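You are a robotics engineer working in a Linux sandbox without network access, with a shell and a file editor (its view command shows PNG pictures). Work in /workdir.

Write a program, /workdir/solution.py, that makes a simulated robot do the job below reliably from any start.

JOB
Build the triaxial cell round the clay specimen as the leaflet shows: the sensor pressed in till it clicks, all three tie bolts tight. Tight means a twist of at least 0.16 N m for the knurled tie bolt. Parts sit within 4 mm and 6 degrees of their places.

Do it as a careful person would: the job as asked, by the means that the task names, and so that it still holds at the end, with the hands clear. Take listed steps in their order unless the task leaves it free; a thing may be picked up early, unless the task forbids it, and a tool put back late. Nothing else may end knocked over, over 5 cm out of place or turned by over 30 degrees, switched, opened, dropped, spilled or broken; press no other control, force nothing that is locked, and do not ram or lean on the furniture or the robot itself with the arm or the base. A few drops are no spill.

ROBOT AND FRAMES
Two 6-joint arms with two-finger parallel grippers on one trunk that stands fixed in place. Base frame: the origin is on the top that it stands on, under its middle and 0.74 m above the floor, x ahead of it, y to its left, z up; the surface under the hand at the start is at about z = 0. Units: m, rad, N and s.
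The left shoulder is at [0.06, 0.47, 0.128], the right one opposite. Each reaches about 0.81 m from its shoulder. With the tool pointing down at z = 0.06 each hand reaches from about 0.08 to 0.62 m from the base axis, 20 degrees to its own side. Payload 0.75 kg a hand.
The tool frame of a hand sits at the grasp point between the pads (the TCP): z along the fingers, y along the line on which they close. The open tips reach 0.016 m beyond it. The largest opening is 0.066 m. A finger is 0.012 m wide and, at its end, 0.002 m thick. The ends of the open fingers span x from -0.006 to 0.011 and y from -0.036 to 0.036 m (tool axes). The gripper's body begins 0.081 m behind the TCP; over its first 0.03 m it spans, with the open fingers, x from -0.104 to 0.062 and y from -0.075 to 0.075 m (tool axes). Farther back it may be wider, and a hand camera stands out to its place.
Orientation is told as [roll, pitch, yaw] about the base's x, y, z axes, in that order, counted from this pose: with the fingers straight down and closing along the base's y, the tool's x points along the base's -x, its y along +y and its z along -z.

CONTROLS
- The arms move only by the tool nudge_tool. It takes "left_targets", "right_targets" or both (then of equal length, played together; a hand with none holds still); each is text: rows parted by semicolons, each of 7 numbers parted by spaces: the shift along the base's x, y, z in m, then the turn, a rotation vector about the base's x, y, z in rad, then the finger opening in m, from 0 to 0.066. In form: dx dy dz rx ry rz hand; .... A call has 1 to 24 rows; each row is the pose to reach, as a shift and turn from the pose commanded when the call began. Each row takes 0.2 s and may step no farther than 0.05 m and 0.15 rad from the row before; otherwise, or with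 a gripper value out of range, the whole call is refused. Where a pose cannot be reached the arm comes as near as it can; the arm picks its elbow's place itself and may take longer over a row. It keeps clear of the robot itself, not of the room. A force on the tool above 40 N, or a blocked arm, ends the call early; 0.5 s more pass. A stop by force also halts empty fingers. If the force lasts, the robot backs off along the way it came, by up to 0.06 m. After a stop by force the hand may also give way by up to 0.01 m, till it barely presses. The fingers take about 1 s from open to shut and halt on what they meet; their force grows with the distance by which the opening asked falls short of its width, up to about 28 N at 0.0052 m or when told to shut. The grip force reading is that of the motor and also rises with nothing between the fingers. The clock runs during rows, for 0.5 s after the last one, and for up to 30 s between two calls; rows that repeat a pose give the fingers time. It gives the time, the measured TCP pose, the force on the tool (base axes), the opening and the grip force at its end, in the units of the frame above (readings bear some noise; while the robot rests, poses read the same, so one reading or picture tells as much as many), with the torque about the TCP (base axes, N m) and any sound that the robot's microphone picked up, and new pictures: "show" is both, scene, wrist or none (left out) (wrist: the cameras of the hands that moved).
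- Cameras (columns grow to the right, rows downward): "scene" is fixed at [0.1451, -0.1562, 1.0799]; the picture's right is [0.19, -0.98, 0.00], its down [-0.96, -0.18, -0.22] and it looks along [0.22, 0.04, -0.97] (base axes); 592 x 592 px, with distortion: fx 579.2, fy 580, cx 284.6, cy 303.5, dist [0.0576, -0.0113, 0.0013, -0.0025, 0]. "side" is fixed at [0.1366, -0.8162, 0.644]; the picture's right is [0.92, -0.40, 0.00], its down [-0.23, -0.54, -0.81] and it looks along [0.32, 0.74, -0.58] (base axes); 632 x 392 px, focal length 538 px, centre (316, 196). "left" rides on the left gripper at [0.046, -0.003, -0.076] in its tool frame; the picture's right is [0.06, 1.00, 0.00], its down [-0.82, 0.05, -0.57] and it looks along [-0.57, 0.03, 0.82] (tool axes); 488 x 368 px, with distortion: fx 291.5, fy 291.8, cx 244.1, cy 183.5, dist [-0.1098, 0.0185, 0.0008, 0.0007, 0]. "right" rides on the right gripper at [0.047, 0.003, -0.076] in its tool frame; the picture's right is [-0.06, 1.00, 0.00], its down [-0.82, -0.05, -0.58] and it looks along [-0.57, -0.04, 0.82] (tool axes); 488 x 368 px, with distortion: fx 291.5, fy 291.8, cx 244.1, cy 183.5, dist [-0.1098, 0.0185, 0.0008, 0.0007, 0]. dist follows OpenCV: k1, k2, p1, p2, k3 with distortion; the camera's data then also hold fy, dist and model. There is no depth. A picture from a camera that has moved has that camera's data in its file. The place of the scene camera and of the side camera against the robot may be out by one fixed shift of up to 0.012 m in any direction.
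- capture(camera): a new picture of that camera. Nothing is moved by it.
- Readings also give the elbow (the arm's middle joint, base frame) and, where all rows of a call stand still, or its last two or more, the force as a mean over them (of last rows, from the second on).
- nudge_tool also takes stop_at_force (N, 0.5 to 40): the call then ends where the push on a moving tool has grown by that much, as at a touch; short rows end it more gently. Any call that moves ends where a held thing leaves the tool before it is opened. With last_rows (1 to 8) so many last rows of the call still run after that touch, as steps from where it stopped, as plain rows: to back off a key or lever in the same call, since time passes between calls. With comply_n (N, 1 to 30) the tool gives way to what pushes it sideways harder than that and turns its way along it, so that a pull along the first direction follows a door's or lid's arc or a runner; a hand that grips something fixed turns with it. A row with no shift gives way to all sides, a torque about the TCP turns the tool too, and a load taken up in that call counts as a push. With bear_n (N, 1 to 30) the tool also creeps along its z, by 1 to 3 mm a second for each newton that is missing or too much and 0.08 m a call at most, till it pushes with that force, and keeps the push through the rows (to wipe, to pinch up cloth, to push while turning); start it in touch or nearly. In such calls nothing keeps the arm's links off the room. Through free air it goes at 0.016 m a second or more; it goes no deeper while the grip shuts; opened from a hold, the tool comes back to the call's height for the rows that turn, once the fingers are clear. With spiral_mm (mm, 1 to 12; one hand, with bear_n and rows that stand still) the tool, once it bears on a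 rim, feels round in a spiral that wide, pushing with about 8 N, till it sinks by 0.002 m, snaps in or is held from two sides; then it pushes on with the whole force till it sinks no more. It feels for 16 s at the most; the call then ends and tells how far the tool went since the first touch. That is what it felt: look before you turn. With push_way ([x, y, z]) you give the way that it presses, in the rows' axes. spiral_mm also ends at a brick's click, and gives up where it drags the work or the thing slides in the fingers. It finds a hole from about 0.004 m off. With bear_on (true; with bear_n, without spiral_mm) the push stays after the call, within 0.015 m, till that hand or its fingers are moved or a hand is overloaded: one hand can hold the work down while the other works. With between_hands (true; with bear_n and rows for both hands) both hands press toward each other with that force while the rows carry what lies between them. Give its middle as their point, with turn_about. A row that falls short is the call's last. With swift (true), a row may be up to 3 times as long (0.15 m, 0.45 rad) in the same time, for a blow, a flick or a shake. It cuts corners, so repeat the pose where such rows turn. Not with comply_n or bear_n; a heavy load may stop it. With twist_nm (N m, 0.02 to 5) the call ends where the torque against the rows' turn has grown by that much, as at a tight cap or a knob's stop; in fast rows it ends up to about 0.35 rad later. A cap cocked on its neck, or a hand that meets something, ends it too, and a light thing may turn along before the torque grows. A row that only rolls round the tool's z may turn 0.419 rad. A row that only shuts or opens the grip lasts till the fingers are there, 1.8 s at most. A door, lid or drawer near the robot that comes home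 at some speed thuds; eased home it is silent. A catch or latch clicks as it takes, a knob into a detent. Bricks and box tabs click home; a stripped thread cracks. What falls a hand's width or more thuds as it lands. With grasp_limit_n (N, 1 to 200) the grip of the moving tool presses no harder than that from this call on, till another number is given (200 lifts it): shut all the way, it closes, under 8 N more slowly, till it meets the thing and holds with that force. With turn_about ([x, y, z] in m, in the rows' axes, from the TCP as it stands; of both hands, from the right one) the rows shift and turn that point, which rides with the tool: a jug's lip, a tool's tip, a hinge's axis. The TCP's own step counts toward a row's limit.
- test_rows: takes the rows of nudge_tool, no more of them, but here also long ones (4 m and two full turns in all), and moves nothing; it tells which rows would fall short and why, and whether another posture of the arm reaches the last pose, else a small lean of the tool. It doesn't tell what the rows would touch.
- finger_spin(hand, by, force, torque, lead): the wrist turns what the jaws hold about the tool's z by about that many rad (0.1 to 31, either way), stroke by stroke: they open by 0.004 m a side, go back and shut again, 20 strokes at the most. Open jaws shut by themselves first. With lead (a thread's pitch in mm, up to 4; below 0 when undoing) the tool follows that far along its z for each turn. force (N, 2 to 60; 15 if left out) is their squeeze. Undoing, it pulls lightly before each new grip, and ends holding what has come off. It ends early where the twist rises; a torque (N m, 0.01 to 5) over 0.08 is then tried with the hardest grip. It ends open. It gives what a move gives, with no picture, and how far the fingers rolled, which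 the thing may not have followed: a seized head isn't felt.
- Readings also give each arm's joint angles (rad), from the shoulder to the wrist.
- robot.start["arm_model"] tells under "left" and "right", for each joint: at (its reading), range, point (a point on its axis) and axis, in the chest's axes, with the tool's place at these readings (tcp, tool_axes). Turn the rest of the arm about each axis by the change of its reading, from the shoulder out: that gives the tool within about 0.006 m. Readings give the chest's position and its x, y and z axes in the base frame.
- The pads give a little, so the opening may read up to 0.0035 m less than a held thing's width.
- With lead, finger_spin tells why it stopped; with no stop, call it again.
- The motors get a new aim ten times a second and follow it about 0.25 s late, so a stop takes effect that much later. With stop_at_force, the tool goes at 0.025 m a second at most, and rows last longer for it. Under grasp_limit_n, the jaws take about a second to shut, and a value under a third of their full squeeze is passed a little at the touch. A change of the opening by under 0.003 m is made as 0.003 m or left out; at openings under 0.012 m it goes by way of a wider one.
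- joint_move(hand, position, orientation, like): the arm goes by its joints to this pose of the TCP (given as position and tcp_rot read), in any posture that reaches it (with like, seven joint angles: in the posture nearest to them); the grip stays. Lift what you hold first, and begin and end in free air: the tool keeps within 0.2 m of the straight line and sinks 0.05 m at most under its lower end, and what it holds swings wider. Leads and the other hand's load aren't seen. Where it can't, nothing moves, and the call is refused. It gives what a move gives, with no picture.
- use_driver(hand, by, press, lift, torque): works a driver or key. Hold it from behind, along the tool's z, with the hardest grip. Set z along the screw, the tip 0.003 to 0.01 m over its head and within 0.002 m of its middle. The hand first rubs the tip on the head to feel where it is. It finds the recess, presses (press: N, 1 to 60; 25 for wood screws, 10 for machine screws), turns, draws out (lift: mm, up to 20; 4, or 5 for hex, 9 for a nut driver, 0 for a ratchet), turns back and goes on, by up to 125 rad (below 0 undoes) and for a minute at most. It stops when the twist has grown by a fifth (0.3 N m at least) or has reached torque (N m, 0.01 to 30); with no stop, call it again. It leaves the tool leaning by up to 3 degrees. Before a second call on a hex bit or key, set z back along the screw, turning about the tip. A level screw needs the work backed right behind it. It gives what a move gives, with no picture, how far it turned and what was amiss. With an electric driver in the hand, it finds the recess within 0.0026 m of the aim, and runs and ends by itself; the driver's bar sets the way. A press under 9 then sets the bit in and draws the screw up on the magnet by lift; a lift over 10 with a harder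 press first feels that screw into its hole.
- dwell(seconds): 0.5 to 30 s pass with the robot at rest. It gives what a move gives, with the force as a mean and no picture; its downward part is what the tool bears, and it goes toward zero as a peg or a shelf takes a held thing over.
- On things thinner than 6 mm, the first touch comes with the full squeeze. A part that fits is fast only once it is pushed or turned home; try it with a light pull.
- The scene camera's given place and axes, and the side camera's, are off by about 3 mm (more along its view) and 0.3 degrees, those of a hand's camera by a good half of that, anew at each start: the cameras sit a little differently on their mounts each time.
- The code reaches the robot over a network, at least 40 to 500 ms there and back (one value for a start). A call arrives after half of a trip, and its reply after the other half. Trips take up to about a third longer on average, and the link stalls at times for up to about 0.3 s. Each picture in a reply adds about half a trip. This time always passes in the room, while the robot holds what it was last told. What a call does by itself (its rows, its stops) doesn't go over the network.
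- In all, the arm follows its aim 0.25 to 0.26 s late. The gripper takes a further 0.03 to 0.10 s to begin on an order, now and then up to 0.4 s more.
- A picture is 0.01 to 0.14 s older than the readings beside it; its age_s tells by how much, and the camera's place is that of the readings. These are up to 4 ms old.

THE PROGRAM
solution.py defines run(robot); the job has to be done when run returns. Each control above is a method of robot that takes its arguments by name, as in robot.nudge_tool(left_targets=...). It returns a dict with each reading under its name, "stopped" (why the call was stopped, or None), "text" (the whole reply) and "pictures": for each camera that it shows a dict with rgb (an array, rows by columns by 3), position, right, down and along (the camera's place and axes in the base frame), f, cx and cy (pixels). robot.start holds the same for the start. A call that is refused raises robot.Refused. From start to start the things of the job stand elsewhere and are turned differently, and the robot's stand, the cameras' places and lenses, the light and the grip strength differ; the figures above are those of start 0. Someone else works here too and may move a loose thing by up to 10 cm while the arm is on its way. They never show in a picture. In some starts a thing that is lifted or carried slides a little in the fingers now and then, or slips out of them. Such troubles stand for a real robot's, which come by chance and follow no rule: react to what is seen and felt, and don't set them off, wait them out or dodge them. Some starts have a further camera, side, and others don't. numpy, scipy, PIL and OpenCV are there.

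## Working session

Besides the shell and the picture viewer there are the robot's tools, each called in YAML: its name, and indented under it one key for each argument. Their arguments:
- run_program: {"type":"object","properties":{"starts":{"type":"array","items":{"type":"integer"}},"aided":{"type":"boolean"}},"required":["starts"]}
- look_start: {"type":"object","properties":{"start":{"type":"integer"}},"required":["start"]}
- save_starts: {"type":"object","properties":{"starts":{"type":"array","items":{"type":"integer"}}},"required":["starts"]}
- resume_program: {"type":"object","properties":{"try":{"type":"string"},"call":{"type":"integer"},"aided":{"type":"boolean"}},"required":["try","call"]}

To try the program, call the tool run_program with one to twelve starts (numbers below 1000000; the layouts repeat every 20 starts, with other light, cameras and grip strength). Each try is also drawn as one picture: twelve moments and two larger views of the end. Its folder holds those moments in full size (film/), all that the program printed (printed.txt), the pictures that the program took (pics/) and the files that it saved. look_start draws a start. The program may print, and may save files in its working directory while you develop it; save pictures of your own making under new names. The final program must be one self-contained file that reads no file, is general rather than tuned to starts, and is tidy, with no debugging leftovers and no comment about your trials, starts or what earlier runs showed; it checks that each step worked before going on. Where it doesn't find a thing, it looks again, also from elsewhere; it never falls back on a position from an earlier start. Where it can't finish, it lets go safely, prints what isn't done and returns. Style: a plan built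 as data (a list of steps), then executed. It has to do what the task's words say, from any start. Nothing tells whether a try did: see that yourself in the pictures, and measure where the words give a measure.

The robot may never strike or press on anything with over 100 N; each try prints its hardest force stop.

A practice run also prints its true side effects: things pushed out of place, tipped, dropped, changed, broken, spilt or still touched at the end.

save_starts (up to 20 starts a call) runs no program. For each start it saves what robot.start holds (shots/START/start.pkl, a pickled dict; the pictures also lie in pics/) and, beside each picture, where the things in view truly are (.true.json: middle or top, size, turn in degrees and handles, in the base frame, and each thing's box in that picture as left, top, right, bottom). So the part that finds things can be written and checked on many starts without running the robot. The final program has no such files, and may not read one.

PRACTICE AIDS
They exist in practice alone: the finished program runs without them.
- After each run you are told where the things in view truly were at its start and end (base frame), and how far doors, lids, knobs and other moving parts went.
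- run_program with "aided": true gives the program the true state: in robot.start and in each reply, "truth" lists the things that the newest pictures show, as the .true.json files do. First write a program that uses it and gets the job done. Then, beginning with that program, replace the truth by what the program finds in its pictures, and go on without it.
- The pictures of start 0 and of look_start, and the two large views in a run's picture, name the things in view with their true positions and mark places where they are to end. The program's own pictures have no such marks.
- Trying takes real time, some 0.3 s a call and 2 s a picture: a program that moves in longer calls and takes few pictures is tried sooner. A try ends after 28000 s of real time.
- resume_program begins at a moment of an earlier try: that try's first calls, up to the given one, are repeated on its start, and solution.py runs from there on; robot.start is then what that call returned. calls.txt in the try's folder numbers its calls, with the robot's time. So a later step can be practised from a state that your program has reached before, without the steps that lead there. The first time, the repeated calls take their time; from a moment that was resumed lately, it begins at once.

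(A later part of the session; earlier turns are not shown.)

```bash
cd /workdir; cat src/e_eyes.py src/f_planner.py
```

```text
# ---------------------------------------------------------------- following and finding the parts

TABLE_LOW, TABLE_HIGH = np.array([-0.06, -0.62]), np.array([0.78, 0.58])
SCENERY = ('rack', 'leaflet')
LEEWAY = spread(1.0, 8)


def table_grid(step, low=TABLE_LOW, high=TABLE_HIGH):
    x, y = np.meshgrid(*(np.arange(first, last, step) for first, last in zip(low, high)))
    return np.c_[x.ravel(), y.ravel(), np.zeros(x.size)]


def lying_frame(shape):
    """A turned part at rest on its side, with its axis along x."""
    ends = np.array([(height, part.radius) for part in shape.drums for height in (part.low, part.high)])
    middle = (ends[:, 0].min() + ends[:, 0].max()) / 2
    slopes = np.linspace(-0.12, 0.12, 49)[:, None]
    heights = (ends[:, 1] * np.cos(slopes) - (ends[:, 0] - middle) * np.sin(slopes)).max(1)
    return rigid(turn(Y, np.pi / 2 - slopes[heights.argmin(), 0]), heights.min() * Z) @ shift(-middle * Z)


def resting_frames(shape, lying):
    """The ways in which a shape may rest, each with its first spot over the origin."""
    rest = lying_frame(shape) if lying else np.eye(4)
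    rest = shift(-carry(rest, shape.spots[0].point)[0] * (X + Y)) @ rest
    sector = 2 * np.pi / (1 if lying else shape.symmetry or 360)
    return rigid(turn(Z, np.arange(0, sector - 1e-3, np.radians(10 if lying else 4)))) @ rest


def resting_spread(pose, millimetres, milliradians, tipping=1.0):
    """The doubt in a resting part's pose, in its own axes: along the table and about the vertical, little else."""
    upward = np.abs(pose[2, :3])
    return spread(millimetres * (1 - upward ** 2) + 0.15, milliradians * upward ** 2 + tipping)


class Eyes:
    """Takes pictures and puts what they show into the filter."""

    def __init__(self, world, arms):
        self.world, self.arms = world, arms
        self.table_colour = {}

    def view(self, camera):
        world, view = self.world, View(camera, self.arms.picture(camera))
        view.angles = world.angles.get(camera)
        inward = inv(world.camera(camera))
        for hand in HANDS:
            links = robot_links(hand, world.tool(hand), world.opening[hand], np.arange(16, -72, -4))
            for centres, radii in links[:2] if hand == camera else links:
                view.block_out(carry(inward, centres), radii, 6 if hand == camera else 3)
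        grid = table_grid(0.012, (0.05, -0.55), (0.55, 0.45))
        rays = carry(inward, grid)
        rays = rays[view.shows(rays) & (norm(rays, axis=1) < 2.2 * world.camera(camera)[2, 3])]
        rays = rays[~self.screens(view).hide(rays, np.zeros(3), 8 * MM)]
        if len(rays) > 40:
            self.table_colour[camera] = np.median(view.at(view.colours, view.project(rays)), axis=0)
        view.table = self.table_colour.setdefault(camera, np.median(view.colours, axis=(0, 1)))
        return view

    def screens(self, view, but=None):
        inward = inv(self.world.camera(view.camera))
        return Solids([(FIXTURES, inward)] + [(shape, inward @ self.world.pose(name))
                                              for name, shape in self.world.shape.items() if name != but])

    def take_in(self, view, name, fit):
        def miss_and_slope():
            frame, slope = self.world.seen_from(view.camera, name)
            return log6(inv(frame) @ fit.frame), slope
        self.world.update(miss_and_slope, fit.weight, fit.pull)

    def track(self, view, name, leeway=LEEWAY):
        """Refines a part from a picture. Says True if it is there, False if it is not, None if it cannot be seen."""
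        world = self.world
        guess, slope = world.seen_from(view.camera, name)
        if not view.resolves(guess[:3, 3]):
            return None
        cov = slope @ world.cov @ slope.T
        fit = Fitter(view, world.shape[name], self.screens(view, name)).fit(guess, cov + np.diag(leeway ** 2))
        if fit is None:
            return None
        if fit.support < 0.5 or fit.colour < 0.15:
            return False
        pull = fit.weight @ log6(inv(guess) @ fit.frame) + fit.pull
        weight = fit.weight + np.diag(leeway ** -2) / 100
        if pull @ np.linalg.solve(weight + weight @ cov @ weight, pull) > 30:
            if fit.support < 0.62 or fit.count < 30:
                return False
            if name == 'base' and view.camera in HANDS:
                world.loosen((view.camera, 'slack'), 2 * SLACK)
            else:
                world.loosen(name, np.abs(log6(inv(guess) @ fit.frame)))
        self.take_in(view, name, fit)
        return True

    def look(self, camera):
        """A picture, and for each known part whether it was seen in its place."""
        view = self.view(camera)
        view.seen = {name: self.track(view, name) for name in SHAPES if name in self.world.shape and name not in SCENERY}
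        return view

    def free_cells(self, name, cells):
        """Those places on the table or the rack's plate where a loose part could rest."""
        world = self.world
        if 'leaflet' in world.shape and name != 'leaflet':
            x, y, _ = carry(inv(world.pose('leaflet')), cells).T
            cells = cells[(y < -0.005) | (np.abs(x) > 0.215 + 0.2 * y)]
        if 'rack' in world.shape:
            on_rack = Solids([(RACK, world.pose('rack'))]).distance(cells + 4 * MM * Z) < 6 * MM
            cells = np.vstack([cells, cells[on_rack] + RACK_TOP * MM * Z])
        others = Solids([(FIXTURES, np.eye(4))] + [(shape, world.pose(other)) for other, shape in world.shape.items()
                                                   if other != name and not world.holder[other]])
        return cells[others.distance(cells + 12 * MM * Z, 0.02) > 6 * MM]

    def likely_poses(self, view, name, lying, near=None, most=15):
        """The resting poses at which the spots of a part best have their colours."""
        shape, inward = SHAPES[name], inv(self.world.camera(view.camera))
        rests, step = resting_frames(shape, lying), 3 * MM * (3 if name == 'leaflet' else 1)
        offsets = carry(rests, np.array([spot.point for spot in shape.spots]))
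        cells = self.free_cells(name, table_grid(step) if near is None else table_grid(step, near[:2] - 0.14, near[:2] + 0.14))
        points = carry(inward, cells + offsets[0, 0])
        first = view.likeness(shape.spots[0].colour, view.project(points)) * view.shows(points) * view.resolves(points)
        cell, rest = np.flatnonzero(first > 0.25), np.arange(len(rests))
        cell, rest = np.repeat(cell, len(rest)), np.tile(rest, len(cell))
        lost = 1 - first[cell]
        for k, spot in enumerate(shape.spots[1:], 1):
            points = carry(inward, cells[cell] + offsets[rest, k])
            lost = lost + np.where(view.shows(points), 1 - view.likeness(spot.colour, view.project(points)), 0.5)
            keep = lost < 0.55 * k + 1
            cell, rest, lost = cell[keep], rest[keep], lost[keep]
        poses = []
        while len(cell) and len(poses) < most:
            best = lost.argmin()
            poses.append((1 - lost[best] / len(shape.spots), shift(cells[cell[best]]) @ rests[rest[best]]))
            keep = norm(cells[cell] - cells[cell[best]], axis=1) > 4 * step
            cell, rest, lost = cell[keep], rest[keep], lost[keep]
        return poses

    def recall(self, views):
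        """Goes through pictures, setting the arm back in the filter to where it was for each."""
        now = dict(self.world.angles)
        for view in views:
            if view.camera in HANDS:
                self.world.note_angles(view.camera, view.angles)
            yield view
        for hand in HANDS:
            self.world.note_angles(hand, now[hand])

    def evidence(self, view, name, pose):
        """How much a picture speaks for a part resting about there, or against it; and the pose that fits."""
        eye = self.world.camera(view.camera)
        doubt = resting_spread(pose, 9 if name == 'leaflet' else 3, 50) + spread(3 * eye[2, 3], 3)
        fit = Fitter(view, SHAPES[name], self.screens(view, name)).fit(inv(eye) @ pose, np.diag(doubt ** 2))
        if fit is None or not view.resolves(fit.frame[:3, 3]):
            return 0, pose
        foot = carry(eye @ fit.frame @ inv(pose), pose[:3, 3])[0]
        foot = eye[:3, 3] + (foot - eye[:3, 3]) * (pose[2, 3] - eye[2, 3]) / (foot[2] - eye[2, 3])
        return (fit.support * np.sqrt(fit.colour) - 0.45) * min(1, fit.count / 25), rigid(pose[:3, :3], foot)

    def find(self, name, views, ways, near=None):
        """Looks for a part, upright or lying as the ways allow, and enters it anew if the pictures agree on a place."""
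        candidates, poses = [], []
        for view in self.recall(views):
            for lying in ways:
                for likeness, pose in self.likely_poses(view, name, lying, near):
                    evidence, pose = self.evidence(view, name, pose)
                    candidates.append((likeness * (evidence + 0.45), pose))
        for _, pose in sorted(candidates, key=lambda candidate: -candidate[0]):
            if len(poses) < 12 and all(norm((pose - other)[:3, 3]) > 7 * MM for other in poses):
                poses.append(pose)
        sums = np.sum([[self.evidence(view, name, pose)[0] for pose in poses] for view in self.recall(views)], axis=0)
        self.sums = sums, poses
        if not poses or sums.max() < 0.1:
            return False
        pose = poses[sums.argmax()]
        turning = 100 if SHAPES[name].symmetry or lean(pose) > 1 else 0
        self.world.add(name, SHAPES[name], pose, resting_spread(pose, 12 if len(views) == 1 else 4, turning))
        return any([self.track(view, name) for view in self.recall(views)]) or self.world.forget(name)


# ---------------------------------------------------------------- choosing poses and ways

BODY_MARGIN, ARM_MARGIN, WAY_MARGIN = 5 * MM, 12 * MM, 20 * MM
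LINE_OF_SIGHT = np.array([0, -0.15, 1]) / np.hypot(0.15, 1)
GRASP_TILTS, GRASP_SPINS = np.radians(np.arange(-82.5, 83, 7.5)), np.radians(np.arange(0, 360, 10))
PAD, TIP_GAP, STAND_OFF, LIFT = 10 * MM, 1.5 * MM, 70 * MM, 50 * MM
Choice = namedtuple('Choice', 'cost hand grasp turn')


def approach_opening(shape):
    return min(shape.grip.width + 22 * MM, WIDE_OPEN)


def release_opening(shape):
    return min(shape.grip.width + 14 * MM, WIDE_OPEN)


def joint_length(steps):
    """About how far, in metres, the hand goes in these steps of the joints."""
    return norm(steps * [0.45, 0.45, 0.35, 0.17, 0.2, 0.13], axis=-1)


class Planner:
    """Tells which poses an arm can take, and finds ways between them."""

    def __init__(self, world):
        self.world = world

    def ease(self, hand, tools):
        """How far, in rad, the nearest joint is from its end."""
        angles = self.world.angles_for(hand, tools)
        return np.minimum(angles - JOINT_LOW, JOINT_HIGH - angles).min(-1)

    def balls(self, hand, tools=None):
        """An arm and its load as centres and radii, where it is or at these tool frames."""
        world, load = self.world, self.world.held(hand)
        tools = world.tool(hand)[None] if tools is None else tools
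        links = robot_links(hand, tools, world.opening[hand])
        if load:
            points = carry(tools @ world.value[load], skin(world.shape[load]))
            links.append((points, np.zeros(points.shape[1])))
        return (np.vstack([centres.reshape(-1, 3) for centres, _ in links]),
                np.concatenate([np.tile(radii, len(tools)) for _, radii in links]))

    def clearance(self, hand, tools, opening, ignore=(), other_arm=None, table=True):
        """For each tool frame, the room that the arm and its load have; the bulkier links are asked for more."""
        world, load = self.world, self.world.held(hand)
        solids = Solids([(FIXTURES, np.eye(4))] + [(shape, world.pose(name)) for name, shape in world.shape.items()
                                                   if name not in ignore and not world.holder[name]])
        links = robot_links(hand, tools, opening)
        margins = [0, 0] + [BODY_MARGIN] * len(HAND_BALLS) + [ARM_MARGIN] * 2
        if load and load not in ignore:
            links.append((carry(tools @ world.value[load], skin(world.shape[load])), 0))
            margins.append(0)
        room = np.full(tools.shape[:-2], 0.06)
        for (centres, radii), margin in zip(links, margins):
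            distance = solids.distance(centres)
            if table or margin:
                distance = np.minimum(distance, centres[..., 2])
            if other_arm:
                apart = (cdist(centres.reshape(-1, 3), other_arm[0]) - other_arm[1]).min(1)
                distance = np.minimum(distance, apart.reshape(distance.shape) - ARM_MARGIN)
            room = np.minimum(room, (distance - radii).min(-1) - margin)
        return room

    def route(self, hand, goal):
        """The shortest of many ways up, across and down that keeps clear, as joint angles row by row."""
        world, other_arm = self.world, self.balls(OTHER[hand])
        ends = np.array([world.tool(hand), goal])

        def room(tools):
            return self.clearance(hand, tools, world.opening[hand], other_arm=other_arm)

        end_room, stops = room(ends) - 1.5 * MM, []
        if end_room[1] < 0:
            raise Trouble(f'the {hand} arm has no room there')
        for end, (angle, radius, height, heading, tilt, roll) in zip(ends, to_polar(hand, ends)):
            tools = from_polar(hand, [(angle, max(radius - pull, 0.2), height + rise, heading, tilt * share, roll * share)
                                      for rise in (0.03, 0.07, 0.12, 0.18, 0.25, 0.32) for pull in (-0.06, 0, 0.07, 0.16, 0.26)
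                                      for share in (1, 0.4)])
            tools = tools[self.ease(hand, tools) > 0.05]
            stops.append(world.angles_for(hand, np.vstack([end[None], tools[room(tools) > WAY_MARGIN]])))
        first, last = stops

        @cache
        def is_clear(start, end):
            angles = np.linspace(start, end, int(joint_length(np.subtract(end, start)) / 0.015) + 2)
            near_ends = end_room[:, None] + 0.2 * joint_length(angles - np.array([[first[0]], [last[0]]]))
            return (room(world.tools_at(hand, angles)) >= np.minimum(near_ends.min(0), WAY_MARGIN)).all()

        lengths = joint_length(first - first[0])[:, None] + joint_length(first[:, None] - last) + joint_length(last - last[0])
        for index in np.argsort(lengths, axis=None):
            corners = [tuple(angles) for angles in (first[0], first[index // len(last)], last[index % len(last)], last[0])]
            if is_clear(*corners[:2]) and is_clear(*corners[2:]) and is_clear(*corners[1:3]):
                return self.paced(hand, np.array(corners))
            if is_clear.cache_info().currsize > 500:
                break
        raise Trouble(f'the {hand} arm has no clear way')

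    def paced(self, hand, corners):
        """Rows along a way: short ones at its corners and where there is little room, since the arm trails behind."""
        marks = np.r_[0, np.cumsum(joint_length(np.diff(corners, axis=0)) + 1e-9)]
        along = np.linspace(0, marks[-1], int(marks[-1] / 0.008) + 2)

        def angles_at(places):
            return np.transpose([np.interp(places, marks, joint) for joint in corners.T])

        room = self.clearance(hand, self.world.tools_at(hand, angles_at(along)), self.world.opening[hand])
        steps = np.clip(np.minimum(0.65 * room, np.sqrt(0.02 * np.abs(along[:, None] - marks).min(1))), 0.008, 0.04)
        rows = np.r_[0, np.cumsum(2 * np.diff(along) / (steps[1:] + steps[:-1]))]
        return angles_at(np.interp(np.linspace(0, rows[-1], int(rows[-1]) + 2)[1:], rows, along))

    def viewpoints(self, hand, target, distances, lowest=0.0):
        """Tool frames in reach from which the hand's camera looks at a point."""
        headings, tilts, distances = (grid.ravel() for grid in np.meshgrid(
            np.radians(np.arange(0, 360, 15)), np.radians(np.arange(-30, 41, 10)), distances))
        eye, axes = self.world.value[hand, 'lens'], attitude(headings, tilts)
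        sights = eye[:3, 3] + distances[:, None] * (eye[:3, :3] @ LINE_OF_SIGHT)
        tools = rigid(axes, target - np.einsum('nij,nj->ni', axes, sights))
        radius = norm((tools[:, :3, 3] - SHOULDER[hand])[:, :2], axis=1)
        return tools[(self.ease(hand, tools) > 0.1) & (tools[:, 2, 3] > lowest) & (radius > 0.2)]

    def first_clear(self, hand, tools, costs, other_arm, room=WAY_MARGIN + 5 * MM):
        """The cheapest of these tool frames that has room, or None."""
        order = np.argsort(costs)
        for batch in np.array_split(order, len(order) // 20 + 1):
            clear = self.clearance(hand, tools[batch], WIDE_OPEN, other_arm=other_arm) > room if len(batch) else []
            if np.any(clear):
                return tools[batch[clear][0]]
        return None

    def grasps(self, name, pose):
        """Tool frames in a part's frame, by tilt and by spin about its axis."""
        grip, upright = self.world.shape[name].grip, lean(pose) < 0.5
        tilts, spins = np.meshgrid(GRASP_TILTS, GRASP_SPINS + (0 if upright else bearing(pose[2])), indexing='ij')
        lowest = grip.floor + TIP_GAP + 6.2 * MM * (np.cos(tilts) + np.abs(np.sin(tilts)))
        heights = np.maximum(grip.height, lowest if upright else grip.height + 0 * tilts)
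        return rigid(attitude(spins, tilts), heights[..., None] * Z) @ shift(-PAD * Z)

    def bother(self, hand, name, tools, offsets, opening):
        """What speaks against gripping a part with these tool frames, backing off from there and moving by the offsets."""
        stages = np.array([tools, tools @ shift(-0.035 * Z), tools @ shift(-STAND_OFF * Z)] + [shift(way) @ tools for way in offsets])
        ease = self.ease(hand, stages).min(0)
        cost = np.full(ease.shape, np.inf)
        able = (ease > 0.02) & (np.abs(tools[..., 2, 1]) < 0.12) & (tools[..., 2, 2] < -0.2)
        if able.any():
            room = self.clearance(hand, stages[:, able], opening, ignore=[name], table=False).min(0)
            polars = to_polar(hand, tools[able])
            cost[able] = np.where(room > 2 * MM, 0, np.inf) + 3 * np.exp(-room / 0.007) + 2 * np.exp(-ease[able] / 0.08) \
                + polars[:, 4] ** 2 + 0.03 * polars[:, 3] ** 2
        return cost

    def can_turn(self, hand, name, tools):
        able = (self.ease(hand, tools) > 0.06) & (tools[..., 2, 2] < -0.5)
        if able.any():
            able[able] = self.clearance(hand, tools[able], release_opening(self.world.shape[name]), [name], table=False) > 2.5 * MM
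        return able

    def arcs(self, hand, name, pose):
        """For each grasp of an upright part, through how many rad the hand can turn it clockwise."""
        able = self.can_turn(hand, name, pose @ self.grasps(name, pose))
        reached = np.cumprod([np.roll(able, k, axis=1) for k in range(len(GRASP_SPINS))], axis=0)
        return GRASP_SPINS[1] * reached[1:].sum(0)

    def round_about(self, hand, name, axis, grasp, way, most=5.0):
        """Tool frames, as far as the arm gets, that take a grasp round an axis: way is 1 or, for clockwise, -1."""
        tools = axis @ rigid(turn(Z, way * np.arange(0.05, most, 0.05))) @ grasp
        return 0.05 * np.cumprod(self.can_turn(hand, name, tools)).sum()

    def choose(self, name, pose, seat, approach, turning=False, hands=HANDS):
        """The best way to take a part from a pose to its seat, or to the same seat turned as its symmetry allows."""
        shape, grasps = self.world.shape[name], self.grasps(name, pose)
        turns = (GRASP_SPINS - GRASP_SPINS[:, None])
        allowed = np.abs(wrap(turns, 2 * np.pi / (1 if lean(seat) > 0.5 else shape.symmetry or 36))) < 0.01
        choices = []
        for hand in hands:
            taking = self.bother(hand, name, pose @ grasps, [LIFT * Z], approach_opening(shape))
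            placing = self.bother(hand, name, seat @ grasps, approach, release_opening(shape))
            if turning:
                placing += 3 / (self.arcs(hand, name, seat) + 0.01)
            cost = np.where(allowed, taking[:, :, None] + placing[:, None, :], np.inf)
            tilt, first, last = np.unravel_index(cost.argmin(), cost.shape)
            choices.append(Choice(cost.min(), hand, grasps[tilt, first], turns[first, last]))
        return min(choices, key=lambda choice: choice.cost)
```

```bash
cd /workdir; cat src/g_arms.py src/h_job.py
```

```text
# ---------------------------------------------------------------- driving the arms

COMPLIANCE = np.array([6.4, 6.4, 2.9, 20, 15, 66]) / 1000
SAG_PER_TORQUE = np.array([0, 2.95, 1.4, 9.5, 7.0, 0]) / 1000
FRICTION_BAND = np.array([2.2, 8.5, 8.0, 2.6, 3.2, 2.8]) / 1000
BAND_PER_TORQUE = np.array([0, 1.35, 0, 0, 0, 0]) / 1000
AIM_SCATTER = np.array([1.5, 1.8, 2.5, 2.5, 2.7, 3.2]) / 1000
ROW_SHIFT, ROW_TURN, ROWS_PER_CALL = 0.048, 0.145, 24


def weight_torques(angles):
    """What the arm's own weight asks of each joint."""
    tool, motions = forward(angles)
    elbow = turn(Z, angles[0]) @ turn(Y, angles[1]) @ UPPER_ARM
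    wrist, hand = carry(tool, np.array([-HAND_LENGTH * Z, [-0.01, 0, -0.115]]))
    torques = np.zeros(6)
    for centre, weight, joints in ((0.6 * elbow, 7.85, 2), ((elbow + wrist) / 2, 8.34, 4), (hand, 9.81, 6)):
        torques[:joints] -= weight * (motions[:3] - skew(centre) @ motions[3:])[2, :joints]
    return torques


def tool_read_at(hand, angles):
    return shift(SHOULDER[hand]) @ forward(angles)[0]


def gap(first, second):
    """How far apart two frames lie, and by how much they are turned."""
    step = log6(inv(first) @ second)
    return norm(step[:3]), norm(step[3:])


def eased(count):
    """Shares of a way, one for each row, that start and end gently."""
    share = np.arange(1, count + 1) / count
    return share - 0.7 * np.sin(2 * np.pi * share) / (2 * np.pi)


class Arms:
    """Moves the arms to true poses, making up for the joints' friction, sag and reading errors."""

    def __init__(self, robot, world):
        self.robot, self.world, self.reply = robot, world, robot.start
        self.command = {hand: read_tool(robot.start, hand) for hand in HANDS}
        self.jaws = dict.fromkeys(HANDS, WIDE_OPEN)
        self.trim = {hand: np.zeros(6) for hand in HANDS}
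        self.adrift = set(HANDS)

    def take_in(self, reply):
        self.reply = reply
        for hand in HANDS:
            self.world.note_angles(hand, read_angles(reply, hand, [read_tool(reply, hand)]))
            self.world.opening[hand] = reply[f'{hand}_opening']
        return reply

    def picture(self, camera):
        picture = self.robot.capture(camera=camera)['pictures'][camera]
        if camera in HANDS:
            tools = [read_tool(self.reply, camera), read_camera(picture) @ inv(self.world.lens_as_read[camera])]
            self.world.note_angles(camera, read_angles(self.reply, camera, tools))
        return picture

    def anchor(self, hand):
        """Tells an arm in free air to stay where it is, so that its command is known again."""
        angles = self.world.angles[hand]
        self.command[hand] = frame = tool_read_at(hand, angles - SAG_PER_TORQUE * weight_torques(angles))
        self.take_in(self.robot.joint_move(
            hand=hand, position=list(frame[:3, 3]), like=list(self.reply[f'{hand}_joint angles']),
            orientation=list(Rotation.from_matrix(frame[:3, :3] @ FINGERS_DOWN).as_euler('xyz'))))
        self.trim[hand] = np.zeros(6)
        self.adrift.discard(hand)

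    def lose_track(self, hand):
        """The robot has set the command to a pose that it measured, which is known only roughly."""
        self.command[hand] = tool_read_at(hand, self.world.angles[hand])
        self.adrift.add(hand)

    def send(self, hand, frames, **options):
        """Plays commanded frames as rows; says why they were cut short, if they were."""
        for first in range(0, len(frames), ROWS_PER_CALL):
            chunk, origin = frames[first:first + ROWS_PER_CALL], self.command[hand]
            rows = [np.r_[frame[:3, 3] - origin[:3, 3], log6(frame @ inv(origin))[3:], self.jaws[hand]] for frame in chunk]
            text = ';'.join(' '.join(f'{number:.6f}' for number in row) for row in rows)
            reply = self.take_in(self.robot.nudge_tool(**{f'{hand}_targets': text}, **options))
            if reply['stopped'] or 'out of reach' in reply['text']:
                self.lose_track(hand)
                return reply['stopped'] or 'out of reach'
            self.command[hand] = chunk[-1]
        return None

    def play(self, hand, aims, **options):
        """Plays commanded joint angles, with rows put in where a step would be too long."""
        frames = [self.command[hand]]
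        for aim in np.clip(aims, JOINT_LOW - 0.12, JOINT_HIGH + 0.015):
            last, frame = frames[-1], tool_read_at(hand, aim)
            count = int(np.max(np.divide(gap(last, frame), (ROW_SHIFT, ROW_TURN)))) + 1
            frames += [last @ exp6(log6(inv(last) @ frame) * (k + 1) / count) for k in range(count)]
        return self.send(hand, frames[1:], **options)

    def follow(self, hand, tools, **options):
        """Takes the tool through true frames, one for each row."""
        return self.drive(hand, self.world.angles_for(hand, np.array(tools)), **options)

    def drive(self, hand, readings, free=True, **options):
        """Takes the joints through readings, one for each row. In free air it learns from what is left over."""
        path = np.vstack([self.world.angles[hand], readings])
        steps = np.diff(path, axis=0)
        way = np.clip(steps / 0.0005, -1, 1) * (np.ptp(path, axis=0) > 0.0012)
        torques = np.array([weight_torques(angles) for angles in path])
        rest = path - SAG_PER_TORQUE * torques + self.trim[hand]
        push = way * (FRICTION_BAND + BAND_PER_TORQUE * np.abs(torques[1:]))
        aims = [rest[0] + push[0]] if len(steps) > 1 else []
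        stopped = self.play(hand, aims + list(rest[1:] + push) + [rest[-1] + push[-1]] * 2 + [rest[-1]], **options)
        if free and not stopped:
            left_over = np.clip(path[-1] - self.world.angles[hand], -0.015, 0.015) * np.abs(way[-1])
            self.trim[hand] += np.where(np.abs(left_over) > 2.2 * AIM_SCATTER, 0.6, 0.25) * left_over
        return stopped

    def line(self, hand, goal, step=0.012, **options):
        """Goes to a frame in a straight line, by about that much in each row."""
        start = self.world.tool(hand)
        way = log6(inv(start) @ goal)
        count = int(max(norm(way[:3]) / step, norm(way[3:]) / 0.07)) + 1
        return self.follow(hand, [start @ exp6(way * share) for share in eased(count)], **options)

    def travel(self, hand, route):
        if hand in self.adrift:
            self.anchor(hand)
        return self.drive(hand, route)

    def settle(self, hand, goal, within, points=PAD * Z, tries=3):
        """Corrects the arm in free air till points that ride with the tool are where the goal puts them."""
        for _ in range(tries):
            if norm(carry(self.world.tool(hand), points) - carry(goal, points), axis=-1).max() > within:
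                self.line(hand, goal, step=0.006)

    def push(self, hand, force, point):
        """Leans the joints so that the tool bears with a force on a point that it touches, and eases off again."""
        angles = self.world.angles[hand]
        weights = weight_torques(angles)
        rest = angles - SAG_PER_TORQUE * weights + self.trim[hand]
        give = COMPLIANCE * (forward(angles)[1].T @ np.r_[force, np.cross(point - SHOULDER[hand], force)])
        give += np.clip(give / 0.01, -1, 1) * (FRICTION_BAND + BAND_PER_TORQUE * np.abs(weights))
        return self.play(hand, [rest + share * give for share in (0.2, 0.4, 0.6, 0.8, 1, 1, 1, 1, 0.6, 0.3, 0.1)])

    def grip(self, hand, opening, **options):
        self.jaws[hand] = opening
        return self.send(hand, [self.command[hand]] * 2, **options)


# ---------------------------------------------------------------- the job

Step = namedtuple('Step', 'part on seat approach work')      # the seat and the way to it are given in the frame of what it is on


def step(part, on, seat, approach, work):
    return Step(part, on, shift(np.array(seat) * MM), np.array(approach) * MM, work)


def plan():
    """The steps of the leaflet. An approach lists the offsets from the seat through which the part comes in."""
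    stack = [step(part, 'base', height * Z, [14 * Z, 4 * Z], 'stand')
             for part, height in (('stone 1', PEDESTAL_TOP), ('clay', 50), ('stone 2', 120), ('cap', 128))]
    bolts = [step(f'bolt {k + 1}', 'base', insert - 2 * Z, [out * level(bearing(insert)) + 8 * Z for out in (24, 17, 8, 0)], 'screw')
             for k, insert in enumerate(INSERTS)]
    return [step('sensor', 'base', PORT + 18 * Z, [26 * Z, 16 * Z], 'press'), *stack,
            step('tube', 'base', GASKET_TOP * Z, [134 * Z, 60 * Z, 12 * Z], 'stand'),
            step('head', 'base', 150 * Z, [20 * Z, 10 * Z], 'stand'), *bolts,
            step('ram', 'head', -6 * Z, [56 * Z, 46 * Z], 'stand')]


# Where each hand looks at first: the point (mirrored for the right hand), the heading and the tilt in degrees.
SWEEP = [('base', 0, 10), ('base', 50, -10), ('base', -50, 0), ((0.48, 0.12), 0, 0), ((0.52, 0.38), 20, 0),
         ((0.28, 0.42), 80, -15), ((0.16, 0.24), -70, -15), ((0.15, 0.05), -20, -10)]
FAINT = ('tube', 'ram')
SURVEY_HEIGHT = 0.23
PITCH = 1.5 * MM


class Job:
    def __init__(self, robot):
        self.world = World(robot.start)
        self.arms, self.planner = Arms(robot, self.world), Planner(self.world)
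        self.eyes, self.active = Eyes(self.world, self.arms), None

    # ---- getting about

    def park(self, hand):
        side = np.sign(SHOULDER[hand][1])
        self.arms.travel(hand, self.planner.route(hand, from_polar(hand, [0.6 * side, 0.24, 0.3, 0, 0, 0])))

    def go(self, hand, goal):
        """Goes to a frame by a clear way; the other arm leaves if there is none."""
        try:
            route = self.planner.route(hand, goal)
        except Trouble:
            self.park(OTHER[hand])
            route = self.planner.route(hand, goal)
        stopped = self.arms.travel(hand, route)
        if stopped:
            raise Trouble(f'the {hand} arm was stopped on its way: {stopped}')

    def make_room(self, hand, tools):
        """Sends the other arm away if this one would come near it at these frames."""
        (centres, radii), (others, sizes) = self.planner.balls(hand, tools), self.planner.balls(OTHER[hand])
        if (cdist(centres, others) - radii[:, None] - sizes).min() < ARM_MARGIN + WAY_MARGIN:
            self.park(OTHER[hand])

    # ---- finding the parts

    def look_at(self, hand, target, heading, tilt, distances=(0.3, 0.36, 0.42)):
        """A picture of a point from high up, as nearly with that heading and tilt as can be; None if out of reach."""
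        tools = self.planner.viewpoints(hand, target, distances, SURVEY_HEIGHT)
        _, _, height, headings, tilts, _ = to_polar(hand, tools).T
        costs = np.abs(headings - np.radians(heading)) + 2 * np.abs(tilts - np.radians(tilt)) + 4 * height
        goal = self.planner.first_clear(hand, tools, costs, None)
        if goal is not None:
            self.go(hand, goal)
            return self.eyes.look(hand)

    def find(self, name, views, ways, near=None):
        """Finds a part in pictures; with the rack come the bolts that stand in it."""
        if self.eyes.find(name, views, ways, near) and name == 'rack':
            for k, socket in enumerate(BOLT_SOCKETS):
                pose = self.world.pose('rack') @ shift(np.r_[socket, RACK_TOP] * MM)
                self.world.add(f'bolt {k + 1}', BOLT, pose, spread([4, 4, 0.3], [5, 5, 0]))
                for view in self.eyes.recall(views):
                    self.eyes.track(view, f'bolt {k + 1}')

    def search(self, name, views, ways, near=None):
        """Looks for a part from one place after another, till a close look bears a find out."""
        places = list(table_grid(0.2, (0.13, -0.45), (0.6, 0.4)))
        if near is not None:
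            places = [near * (X + Y)] * 2 + sorted(places, key=lambda place: norm(place - near))
        for attempt, place in enumerate(places):
            if name not in self.world.shape:
                self.find(name, views, ways, near if attempt < 4 else None)
            found = name in self.world.shape
            place = carry(self.world.pose(name), SHAPES[name].spots[0].point)[0] if found else place
            hand = min(HANDS, key=lambda hand: norm(place - SHOULDER[hand]))
            view = self.look_at(hand, place, (0, 60, -60)[attempt % 3], -10, (0.24, 0.3, 0.36))
            if view:
                views.append(view)
                if found and self.eyes.evidence(view, name, self.world.pose(name))[0] > 0.05:
                    return
            self.world.forget(name)
        raise Trouble(f'the {name} is nowhere to be seen')

    def survey(self):
        """Finds all parts, and learns the errors of both arms from what their cameras show."""
        world = self.world
        for hand in HANDS:
            self.park(hand)
        views = [self.eyes.view('scene')]
        wanted = ['leaflet'] + [name for name in SHAPES if name != 'leaflet' and SHAPES[name] is not BOLT]
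        for name in wanted:
            if name not in FAINT:
                self.find(name, views, [name == 'sensor'])
        if 'base' not in world.shape:
            self.search('base', views, [False])
        for hand in HANDS:
            side = np.sign(SHOULDER[hand][1])
            for point, heading, tilt in SWEEP:
                target = world.pose('base')[:3, 3] if point == 'base' else np.array([point[0], side * point[1], 0.02])
                views += filter(None, [self.look_at(hand, target, side * heading, tilt)])
        for name in wanted:
            if name not in world.shape:
                self.find(name, views, [name == 'sensor'])
        for name in wanted[1:]:
            votes = [self.eyes.evidence(view, name, world.pose(name))[0] for view in self.eyes.recall(views) if name in world.shape]
            if sum(votes) < 0.8 and not (name == 'rack' and votes):
                self.search(name, views, [name == 'sensor'])

    def find_again(self, name):
        """For a part that is not where it was thought to be."""
        near = self.world.pose(name)[:3, 3]
        self.world.forget(name)
        self.search(name, [self.eyes.look('scene')], [False, True] if name.split()[0] in LONG_PARTS else [False], near)

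    # ---- taking and letting go

    def check_hold(self, hand, name):
        if abs(self.world.opening[hand] - SHAPES[name].grip.width) > 4 * MM:
            raise Trouble(f'the {name} is not in the hand')

    def see_held(self, hand, name, cameras):
        """Measures how a part sits in the hand, where it may have slid."""
        self.check_hold(hand, name)
        self.world.loosen(name, spread(0.2, [4, 4, 1]))
        for camera in cameras:
            view = self.eyes.look(camera)
            if view.seen[name] is False:
                self.eyes.track(view, name, spread(4, [60, 60, 20]))

    def take(self, name, choice):
        world, arms, hand, grip = self.world, self.arms, choice.hand, SHAPES[name].grip
        above_part = axis_ends(SHAPES[name])[1, 2] - grip.height + 14 * MM

        def backed_off(distance):
            return world.pose(name) @ choice.grasp @ shift(-distance * Z)

        self.make_room(hand, np.array([backed_off(0), backed_off(STAND_OFF), shift(LIFT * Z) @ backed_off(0)]))
        arms.jaws[hand] = approach_opening(SHAPES[name])
        self.go(hand, backed_off(STAND_OFF))
        self.active, expected = hand, world.pose(name)
        for distance, then in ((STAND_OFF, above_part), (above_part, 0), (0, None)):
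            if self.eyes.look(hand).seen[name] is False or gap(expected, world.pose(name))[0] > 12 * MM:
                raise Trouble(f'the {name} is not where it was')
            if distance < STAND_OFF:
                arms.settle(hand, backed_off(distance), 1.4 * MM)
            if then is not None:
                arms.line(hand, backed_off(then), step=0.01)
        arms.grip(hand, 0, grasp_limit_n=grip.squeeze)
        self.check_hold(hand, name)
        world.grasp(name, hand)
        arms.line(hand, shift(LIFT * Z) @ world.tool(hand), free=False)
        self.see_held(hand, name, [hand])

    def let_go(self, hand, name):
        world, arms = self.world, self.arms
        arms.grip(hand, release_opening(SHAPES[name]))
        world.hand_over(name, None)
        world.loosen(name, spread(0.7, [12, 12, 5]))
        arms.line(hand, world.tool(hand) @ shift(-STAND_OFF * Z), step=0.01)
        self.active = None

    # ---- bringing a part to its seat

    def lend_eye(self, hand, target, tools):
        """Puts the other hand where its camera sees a point from the side, clear of this arm's frames; says if it could."""
        helper, planner = OTHER[hand], self.planner
        busy = planner.balls(hand, np.vstack([tools, self.world.tool(hand)[None]]))
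        options = planner.viewpoints(helper, target, (0.15, 0.19, 0.24, 0.3))
        eyes = (options @ self.world.value[helper, 'lens'])[:, :3, 3]
        own = (tools[-1] @ self.world.value[hand, 'lens'])[:3, 3] - target
        sights = eyes - target
        alike = (sights @ own / norm(sights, axis=1) / norm(own)) ** 2
        rays = target + np.linspace(0.2, 1, 9)[:, None, None] * sights
        screened = (cdist(rays.reshape(-1, 3), busy[0]) - busy[1]).min(1).reshape(9, -1).min(0) < 12 * MM
        far_from_now = joint_length(self.world.angles_for(helper, options) - self.world.angles[helper])
        costs = 5 * norm(sights, axis=1) + 1.5 * alike + 2 * screened + 0.7 * far_from_now \
            + 1.5 * np.abs(sights[:, 2] / norm(sights, axis=1) - 0.5)
        goal = planner.first_clear(helper, options, costs, busy)
        try:
            if goal is not None:
                self.arms.jaws[helper] = WIDE_OPEN
                self.arms.travel(helper, planner.route(helper, goal))
                return True
        except Trouble:
            pass
        self.make_room(hand, tools)
        return False

    def offset(self, name, seat):
        """How far a part's lower end is from where the seat has it."""
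        end = axis_ends(SHAPES[name])[0]
        return (carry(self.world.pose(name), end) - carry(seat, end))[0]

    def bring(self, name, hand, seat, approach):
        """Carries a part through the offsets of its approach, correcting by what the cameras show. The seat is a function."""
        world, arms = self.world, self.arms

        def tool_at(way):
            return shift(way) @ seat() @ inv(world.value[name])

        tools = np.array([tool_at(way) for way in [*approach, 0 * Z]])
        cameras = [hand] + [OTHER[hand]] * self.lend_eye(hand, seat()[:3, 3], tools)
        self.go(hand, shift(0.015 * Z) @ tools[0])
        for way in approach:
            self.see_held(hand, name, cameras)
            arms.line(hand, tool_at(way), step=0.008)
            arms.settle(hand, tool_at(way), 1.5 * MM, carry(world.value[name], axis_ends(SHAPES[name])))
        for _ in range(3):
            self.see_held(hand, name, cameras)
            if norm(self.offset(name, shift(approach[-1]) @ seat())[:2]) < 0.8 * MM:
                break
            arms.settle(hand, tool_at(approach[-1]), 0.8 * MM, carry(world.value[name], axis_ends(SHAPES[name])), tries=2)
        return cameras

    def lower(self, name, hand, seat, cameras, slack=1.2 * MM):
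        """Lowers a part till it stands on its seat."""
        world, beyond = self.world, 1.5 * MM
        for _ in range(4):
            self.arms.line(hand, shift(-beyond * Z) @ seat() @ inv(world.value[name]), step=0.005, free=False)
            self.see_held(hand, name, cameras)
            off = self.offset(name, seat())
            if off[2] < slack + 0.3 * beyond and norm(off[:2]) < 2 * MM:
                return
            beyond = min(beyond + max(off[2], 0), 5 * MM)
        raise Trouble(f'the {name} does not go down on its seat')

    def stand(self, name, hand, seat, cameras):
        self.lower(name, hand, seat, cameras)
        self.let_go(hand, name)

    def press(self, name, hand, seat, cameras):
        world, arms = self.world, self.arms
        self.lower(name, hand, seat, cameras, 4 * MM)
        for force in (15, 19, 23):
            arms.push(hand, -force * Z, world.pose(name)[:3, 3])
            heard = arms.reply['text']
            self.see_held(hand, name, cameras)
            if 'snap' in heard:
                break
        self.let_go(hand, name)

    def stroke(self, hand, axis, grasp, angle, sink=0.0, **options):
        """Takes the hand round an axis, from a grasp given in that axis's frame."""
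        shares = eased(int(abs(angle) / 0.085) + 2)
        return self.arms.follow(hand, axis @ rigid(turn(Z, angle * shares), -sink * shares[:, None] * Z) @ grasp, **options)

    def screw(self, name, hand, seat, cameras):
        world, arms, planner = self.world, self.arms, self.planner
        self.lower(name, hand, seat, cameras)
        tilt = to_polar(hand, inv(world.value[name]))[4]
        for count in range(12):
            axis = seat() @ shift(self.offset(name, seat())[2] * Z)
            spin = bearing((inv(axis) @ world.tool(hand))[:3, 1]) - np.pi / 2
            grasp = rigid(attitude(spin, tilt), BOLT.grip.height * Z) @ shift(-PAD * Z) if count else inv(axis) @ world.tool(hand)
            if count:
                angle = planner.round_about(hand, name, axis, grasp, 1)
                self.stroke(hand, axis, grasp, angle)
                grasp = rigid(turn(Z, angle)) @ grasp
                self.eyes.look(hand)
                arms.settle(hand, axis @ grasp, 1.0 * MM)
                arms.grip(hand, 0)
            angle = planner.round_about(hand, name, axis, grasp, -1)
            stopped = self.stroke(hand, axis, grasp, -angle, angle * PITCH / (2 * np.pi), free=False, twist_nm=0.3)
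            P('   STROKE', count, angle, stopped, arms.reply[f'{hand}_wrist_torque'], arms.reply[f'{hand}_ft_force'])
            arms.grip(hand, release_opening(BOLT))
            if world.holder[name]:
                world.hand_over(name, None)
            world.loosen(name, spread([0.7, 0.7, 1.5], [8, 8, 0]))
            world.loosen('head', spread(0.5, 5))
            for camera in cameras:
                self.eyes.look(camera)
            self.offset('head', world.pose('base') @ shift(0.15 * Z))
            if stopped:
                P(arms.reply['text'])
                break
        self.offset(name, seat())
        arms.line(hand, world.tool(hand) @ shift(-STAND_OFF * Z), step=0.01)
        self.active = None

    def relay(self, name, seat, approach):
        """Puts a part down where, and turned so that, a hand can take it on to its seat."""
        world, planner, pose = self.world, self.planner, self.world.pose(name)
        others = Solids([(FIXTURES, np.eye(4))] + [(shape, world.pose(other)) for other, shape in world.shape.items() if other != name])
        places = table_grid(0.04, (0.12, -0.4), (0.5, 0.4))
        room = others.distance(places + 0.02 * Z, 0.15)
        reach = np.max([norm(places - SHOULDER[hand] * (X + Y), axis=1) for hand in HANDS], axis=0)
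        rest = lying_frame(SHAPES[name]) if lean(pose) > 0.5 else np.eye(4)
        best = None
        for place in places[np.argsort(0.2 * reach - room)[:30:3]]:
            for heading in np.radians(np.arange(0, 360, 45) if lean(pose) > 0.5 else [0]):
                spot = rigid(turn(Z, heading), place) @ rest
                onward = planner.choose(name, spot, seat, approach)
                if onward.cost < np.inf:
                    spot = spot if lean(pose) < 0.5 else spot @ rigid(turn(Z, bearing(spot[2]) - bearing(pose[2])))
                    first = planner.choose(name, pose, spot, [0.02 * Z])
                    if first.cost < np.inf and (best is None or first.cost + onward.cost < best[0]):
                        best = first.cost + onward.cost, first, spot @ rigid(turn(Z, first.turn))
            if best and best[0] < 5:
                break
        if best is None:
            raise Trouble(f'no hand can bring the {name} to its place')
        _, choice, spot = best
        self.take(name, choice)
        self.make_room(choice.hand, (spot @ choice.grasp)[None])
        self.go(choice.hand, shift(0.025 * Z) @ spot @ inv(world.value[name]))
        self.stand(name, choice.hand, lambda: spot, [choice.hand])
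        self.eyes.look(choice.hand)

    def carry_out(self, step):
        for _ in range(4):
            try:
                return self.attempt(step)
            except Trouble as trouble:
                print(f'{step.part}: {trouble}')
                self.recover(step.part)
        raise Trouble(f'the {step.part} could not be put in its place')

    def recover(self, name):
        world, arms, hand = self.world, self.arms, self.active
        if world.holder[name]:
            if abs(world.opening[hand] - SHAPES[name].grip.width) < 4 * MM:
                raise Trouble('still held')
            world.hand_over(name, None)
        if hand:
            arms.grip(hand, approach_opening(SHAPES[name]))
            arms.line(hand, world.tool(hand) @ shift(-0.03 * Z))
            arms.jaws[hand], self.active = WIDE_OPEN, None
        self.find_again(name)

    def seat(self, step):
        """Where a part is to go. A bolt is lined up with its slot in the head plate."""
        seat = self.world.pose(step.on) @ step.seat
        if step.work == 'screw':
            way = min(carry(inv(seat) @ self.world.pose('head'), SLOTS * MM), key=lambda way: norm(way[:2]))
            seat = seat @ exp6(np.r_[0 * Z, np.cross(Z, way / norm(way))])
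        return seat

    def attempt(self, step):
        world, name = self.world, step.part
        approach = step.approach @ world.pose(step.on)[:3, :3].T
        choice = self.planner.choose(name, world.pose(name), self.seat(step), approach, step.work == 'screw')
        if choice.cost == np.inf:
            self.relay(name, self.seat(step), approach)
            choice = self.planner.choose(name, world.pose(name), self.seat(step), approach, step.work == 'screw')

        def seat():
            return self.seat(step) @ rigid(turn(Z, choice.turn))

        self.take(name, choice)
        cameras = self.bring(name, choice.hand, seat, approach)
        getattr(self, step.work)(name, choice.hand, seat, cameras)
        for camera in cameras:
            self.eyes.look(camera)
```

```bash
cd /workdir; cat tails/log.py tails/dev.py; cat dl; cat sub.py
```

```text
import pickle as _pk, time as _time
class Logged:
    def __init__(s, robot, n0=0):
        s.robot, s.start, s.Refused, s.log, s.n = robot, robot.start, robot.Refused, [], n0
        s.log.append((n0, 'start', {}, s.strip(robot.start)))
    def strip(s, r):
        r = dict(r); r['pictures'] = {c: {k: v for k, v in p.items() if k != 'rgb'} for c, p in r.get('pictures', {}).items()}
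        return r
    def __getattr__(s, name):
        def call(**kw):
            s.n += 1
            r = getattr(s.robot, name)(**kw)
            s.log.append((s.n, name, kw, s.strip(r)))
            return r
        return call
    def dump(s):
        _pk.dump(s.log, open('log.pkl', 'wb'))
import os as _os, traceback as _tb, sys as _sys
np.set_printoptions(precision=1, suppress=True, linewidth=200)
_OUT = open('dev.txt', 'w')
def P(*a):
    print(*a, file=_OUT, flush=True)
def _wrap(cls, name, after):
    f = getattr(cls, name)
    def g(self, *a, **k):
        r = f(self, *a, **k); after(self, r, *a, **k); return r
    setattr(cls, name, g)
_LOOKS = []
def _look(self, view, camera):
    n = self.arms.robot.n
    _LOOKS.append((n, camera, dict(view.seen), {k: self.world.seen_from(camera, k)[0] for k in self.world.shape}, _pk.dumps(self._before)))
    bad = [k for k, s in view.seen.items() if s is False]
    P(f'  {n} look {camera} ok:', ''.join(k[0] + k[-1] + ' ' for k, s in view.seen.items() if s), 'BAD' * bool(bad), *bad)
_v = Eyes.view
def _view(self, camera):
    v = _v(self, camera); self._before = dict(self.world.__dict__, shape=list(self.world.shape), value=dict(self.world.value), cov=self.world.cov.astype(np.float32), angles=dict(self.world.angles), holder=dict(self.world.holder)); return v
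Eyes.view = _view
_wrap(Eyes, 'look', _look)
def _follow(self, r, hand, tools, free=True, **k):
    tools = self.world.tools_at(hand, tools)
    d = (self.world.tool(hand) - tools[-1])[:3, 3] * 1000
    P(f'  {self.robot.n} move {hand[0]} {len(tools)} rows t={self.reply["time_s"]:.0f} miss', d, r or '', *[l for l in self.reply['text'].split('\n') if 'heard' in l])
_wrap(Arms, 'drive', _follow)
_wrap(Arms, 'grip', lambda self, r, hand, opening, **k: P(f'  {self.robot.n} grip {hand[0]} {opening*1000:.0f} ->', self.reply[hand + '_opening'] * 1000, self.reply[hand + '_gripper_force'], r or ''))
_wrap(Job, 'offset', lambda self, r, name, seat: P('     offset', name, r * 1000, 'lean', round(np.degrees(lean(self.world.pose(name))), 1)))
_t = Job.take
def _take(self, name, choice):
    P('TAKE', name, choice.hand, 'cost %.1f' % choice.cost, np.degrees(to_polar(choice.hand, self.world.pose(name) @ choice.grasp)[3:5])); _t(self, name, choice)
    P('     in hand vs plan', log6(choice.grasp @ self.world.value[name]) * 1000)
Job.take = _take
def _save(job, robot, k):
    _pk.dump((k, {**job.world.__dict__, 'shape': list(job.world.shape)}, {a: b for a, b in job.arms.__dict__.items() if a not in ('robot', 'world', 'reply')},
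              {a: b for a, b in job.eyes.__dict__.items() if a not in ('arms', 'world', '_before', 'sums')}, {a: b for a, b in job.__dict__.items() if a not in ('arms', 'world', 'eyes', 'planner')}), open(f'state_{robot.n}.pkl', 'wb'))
def _restore(robot, path):
    k, w, a, e, j = _pk.load(open(path, 'rb'))
    job = Job.__new__(Job); job.world = World.__new__(World); job.world.__dict__.update(w, shape={n: SHAPES[n] for n in w['shape']})
    job.arms = Arms(robot, job.world); job.arms.__dict__.update(a); job.planner = Planner(job.world); job.eyes = Eyes(job.world, job.arms); job.eyes.__dict__.update(e); job.active = None; job.__dict__.update(j)
    robot.n = int(path.split('_')[-1][:-4])
    return job, k
def run(robot):
    robot = Logged(robot); cfg = CFG
    try:
        if 'state' in cfg:
            job, first = _restore(robot, '/workdir/runs/' + cfg['state'])
        else:
            job, first = Job(robot), 0
            job.survey()
        for k, st in list(enumerate(plan()))[first:cfg.get('last', 99)]:
            job.arms.take_in(robot.dwell(seconds=0.5)); _save(job, robot, k)
            P('STEP', k, st.part, 'call', robot.n, 'cpu %.0f' % _time.process_time()); print('step', k, st.part, 'call', robot.n)
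            job.carry_out(st)
            job.offset(st.part, job.seat(st))
        job.arms.take_in(robot.dwell(seconds=0.5)); _save(job, robot, k + 1); print('end call', robot.n)
    except SystemExit:
        job.arms.take_in(robot.dwell(seconds=0.5)); _save(job, robot, k); print('exit call', robot.n)
    except Exception:
        P(_tb.format_exc()); print(_tb.format_exc()[-600:])
    finally:
        robot.dump(); _pk.dump(_LOOKS, open('looks.pkl', 'wb'))
#!/bin/bash
# ./dl run [from-pattern] [to-pattern]: compact dev log
f=runs/$1/dev.txt
grep -v "^left\|^right\|^chest\|^time_s" $f | sed -n "/${2:-.}/,/${3:-NEVER}/p" | sed -e 's/ rows t=/@/; s/ miss//; s/ look left ok:/ L:/; s/ look right ok:/ R:/; s/ look scene ok:/ S:/; s/ move / /; s/000000000000[0-9]*//; s/; the commanded pose is now the measured one//; s/stopped in row/STOP/; s/(right hand)//; s/(left hand)//; s/the torque grew by the amount asked/TW/' | awk '/STEP|TAKE/{print ""} {printf "%s|", $0} END{print ""}' | tr -s ' '
def sub(f,a,b,n=1):
    f='/workdir/src/'+f if not f.startswith('/') else f
    s=open(f).read();assert s.count(a)==n,(f,a,s.count(a));open(f,'w').write(s.replace(a,b))
def cut(f,a,b,new):
    """replace from a up to (not including) b"""
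    f='/workdir/src/'+f if not f.startswith('/') else f
    s=open(f).read();assert s.count(a)==1,(f,a,s.count(a));i=s.index(a);j=s.index(b,i) if b else len(s);open(f,'w').write(s[:i]+new+s[j:])
```

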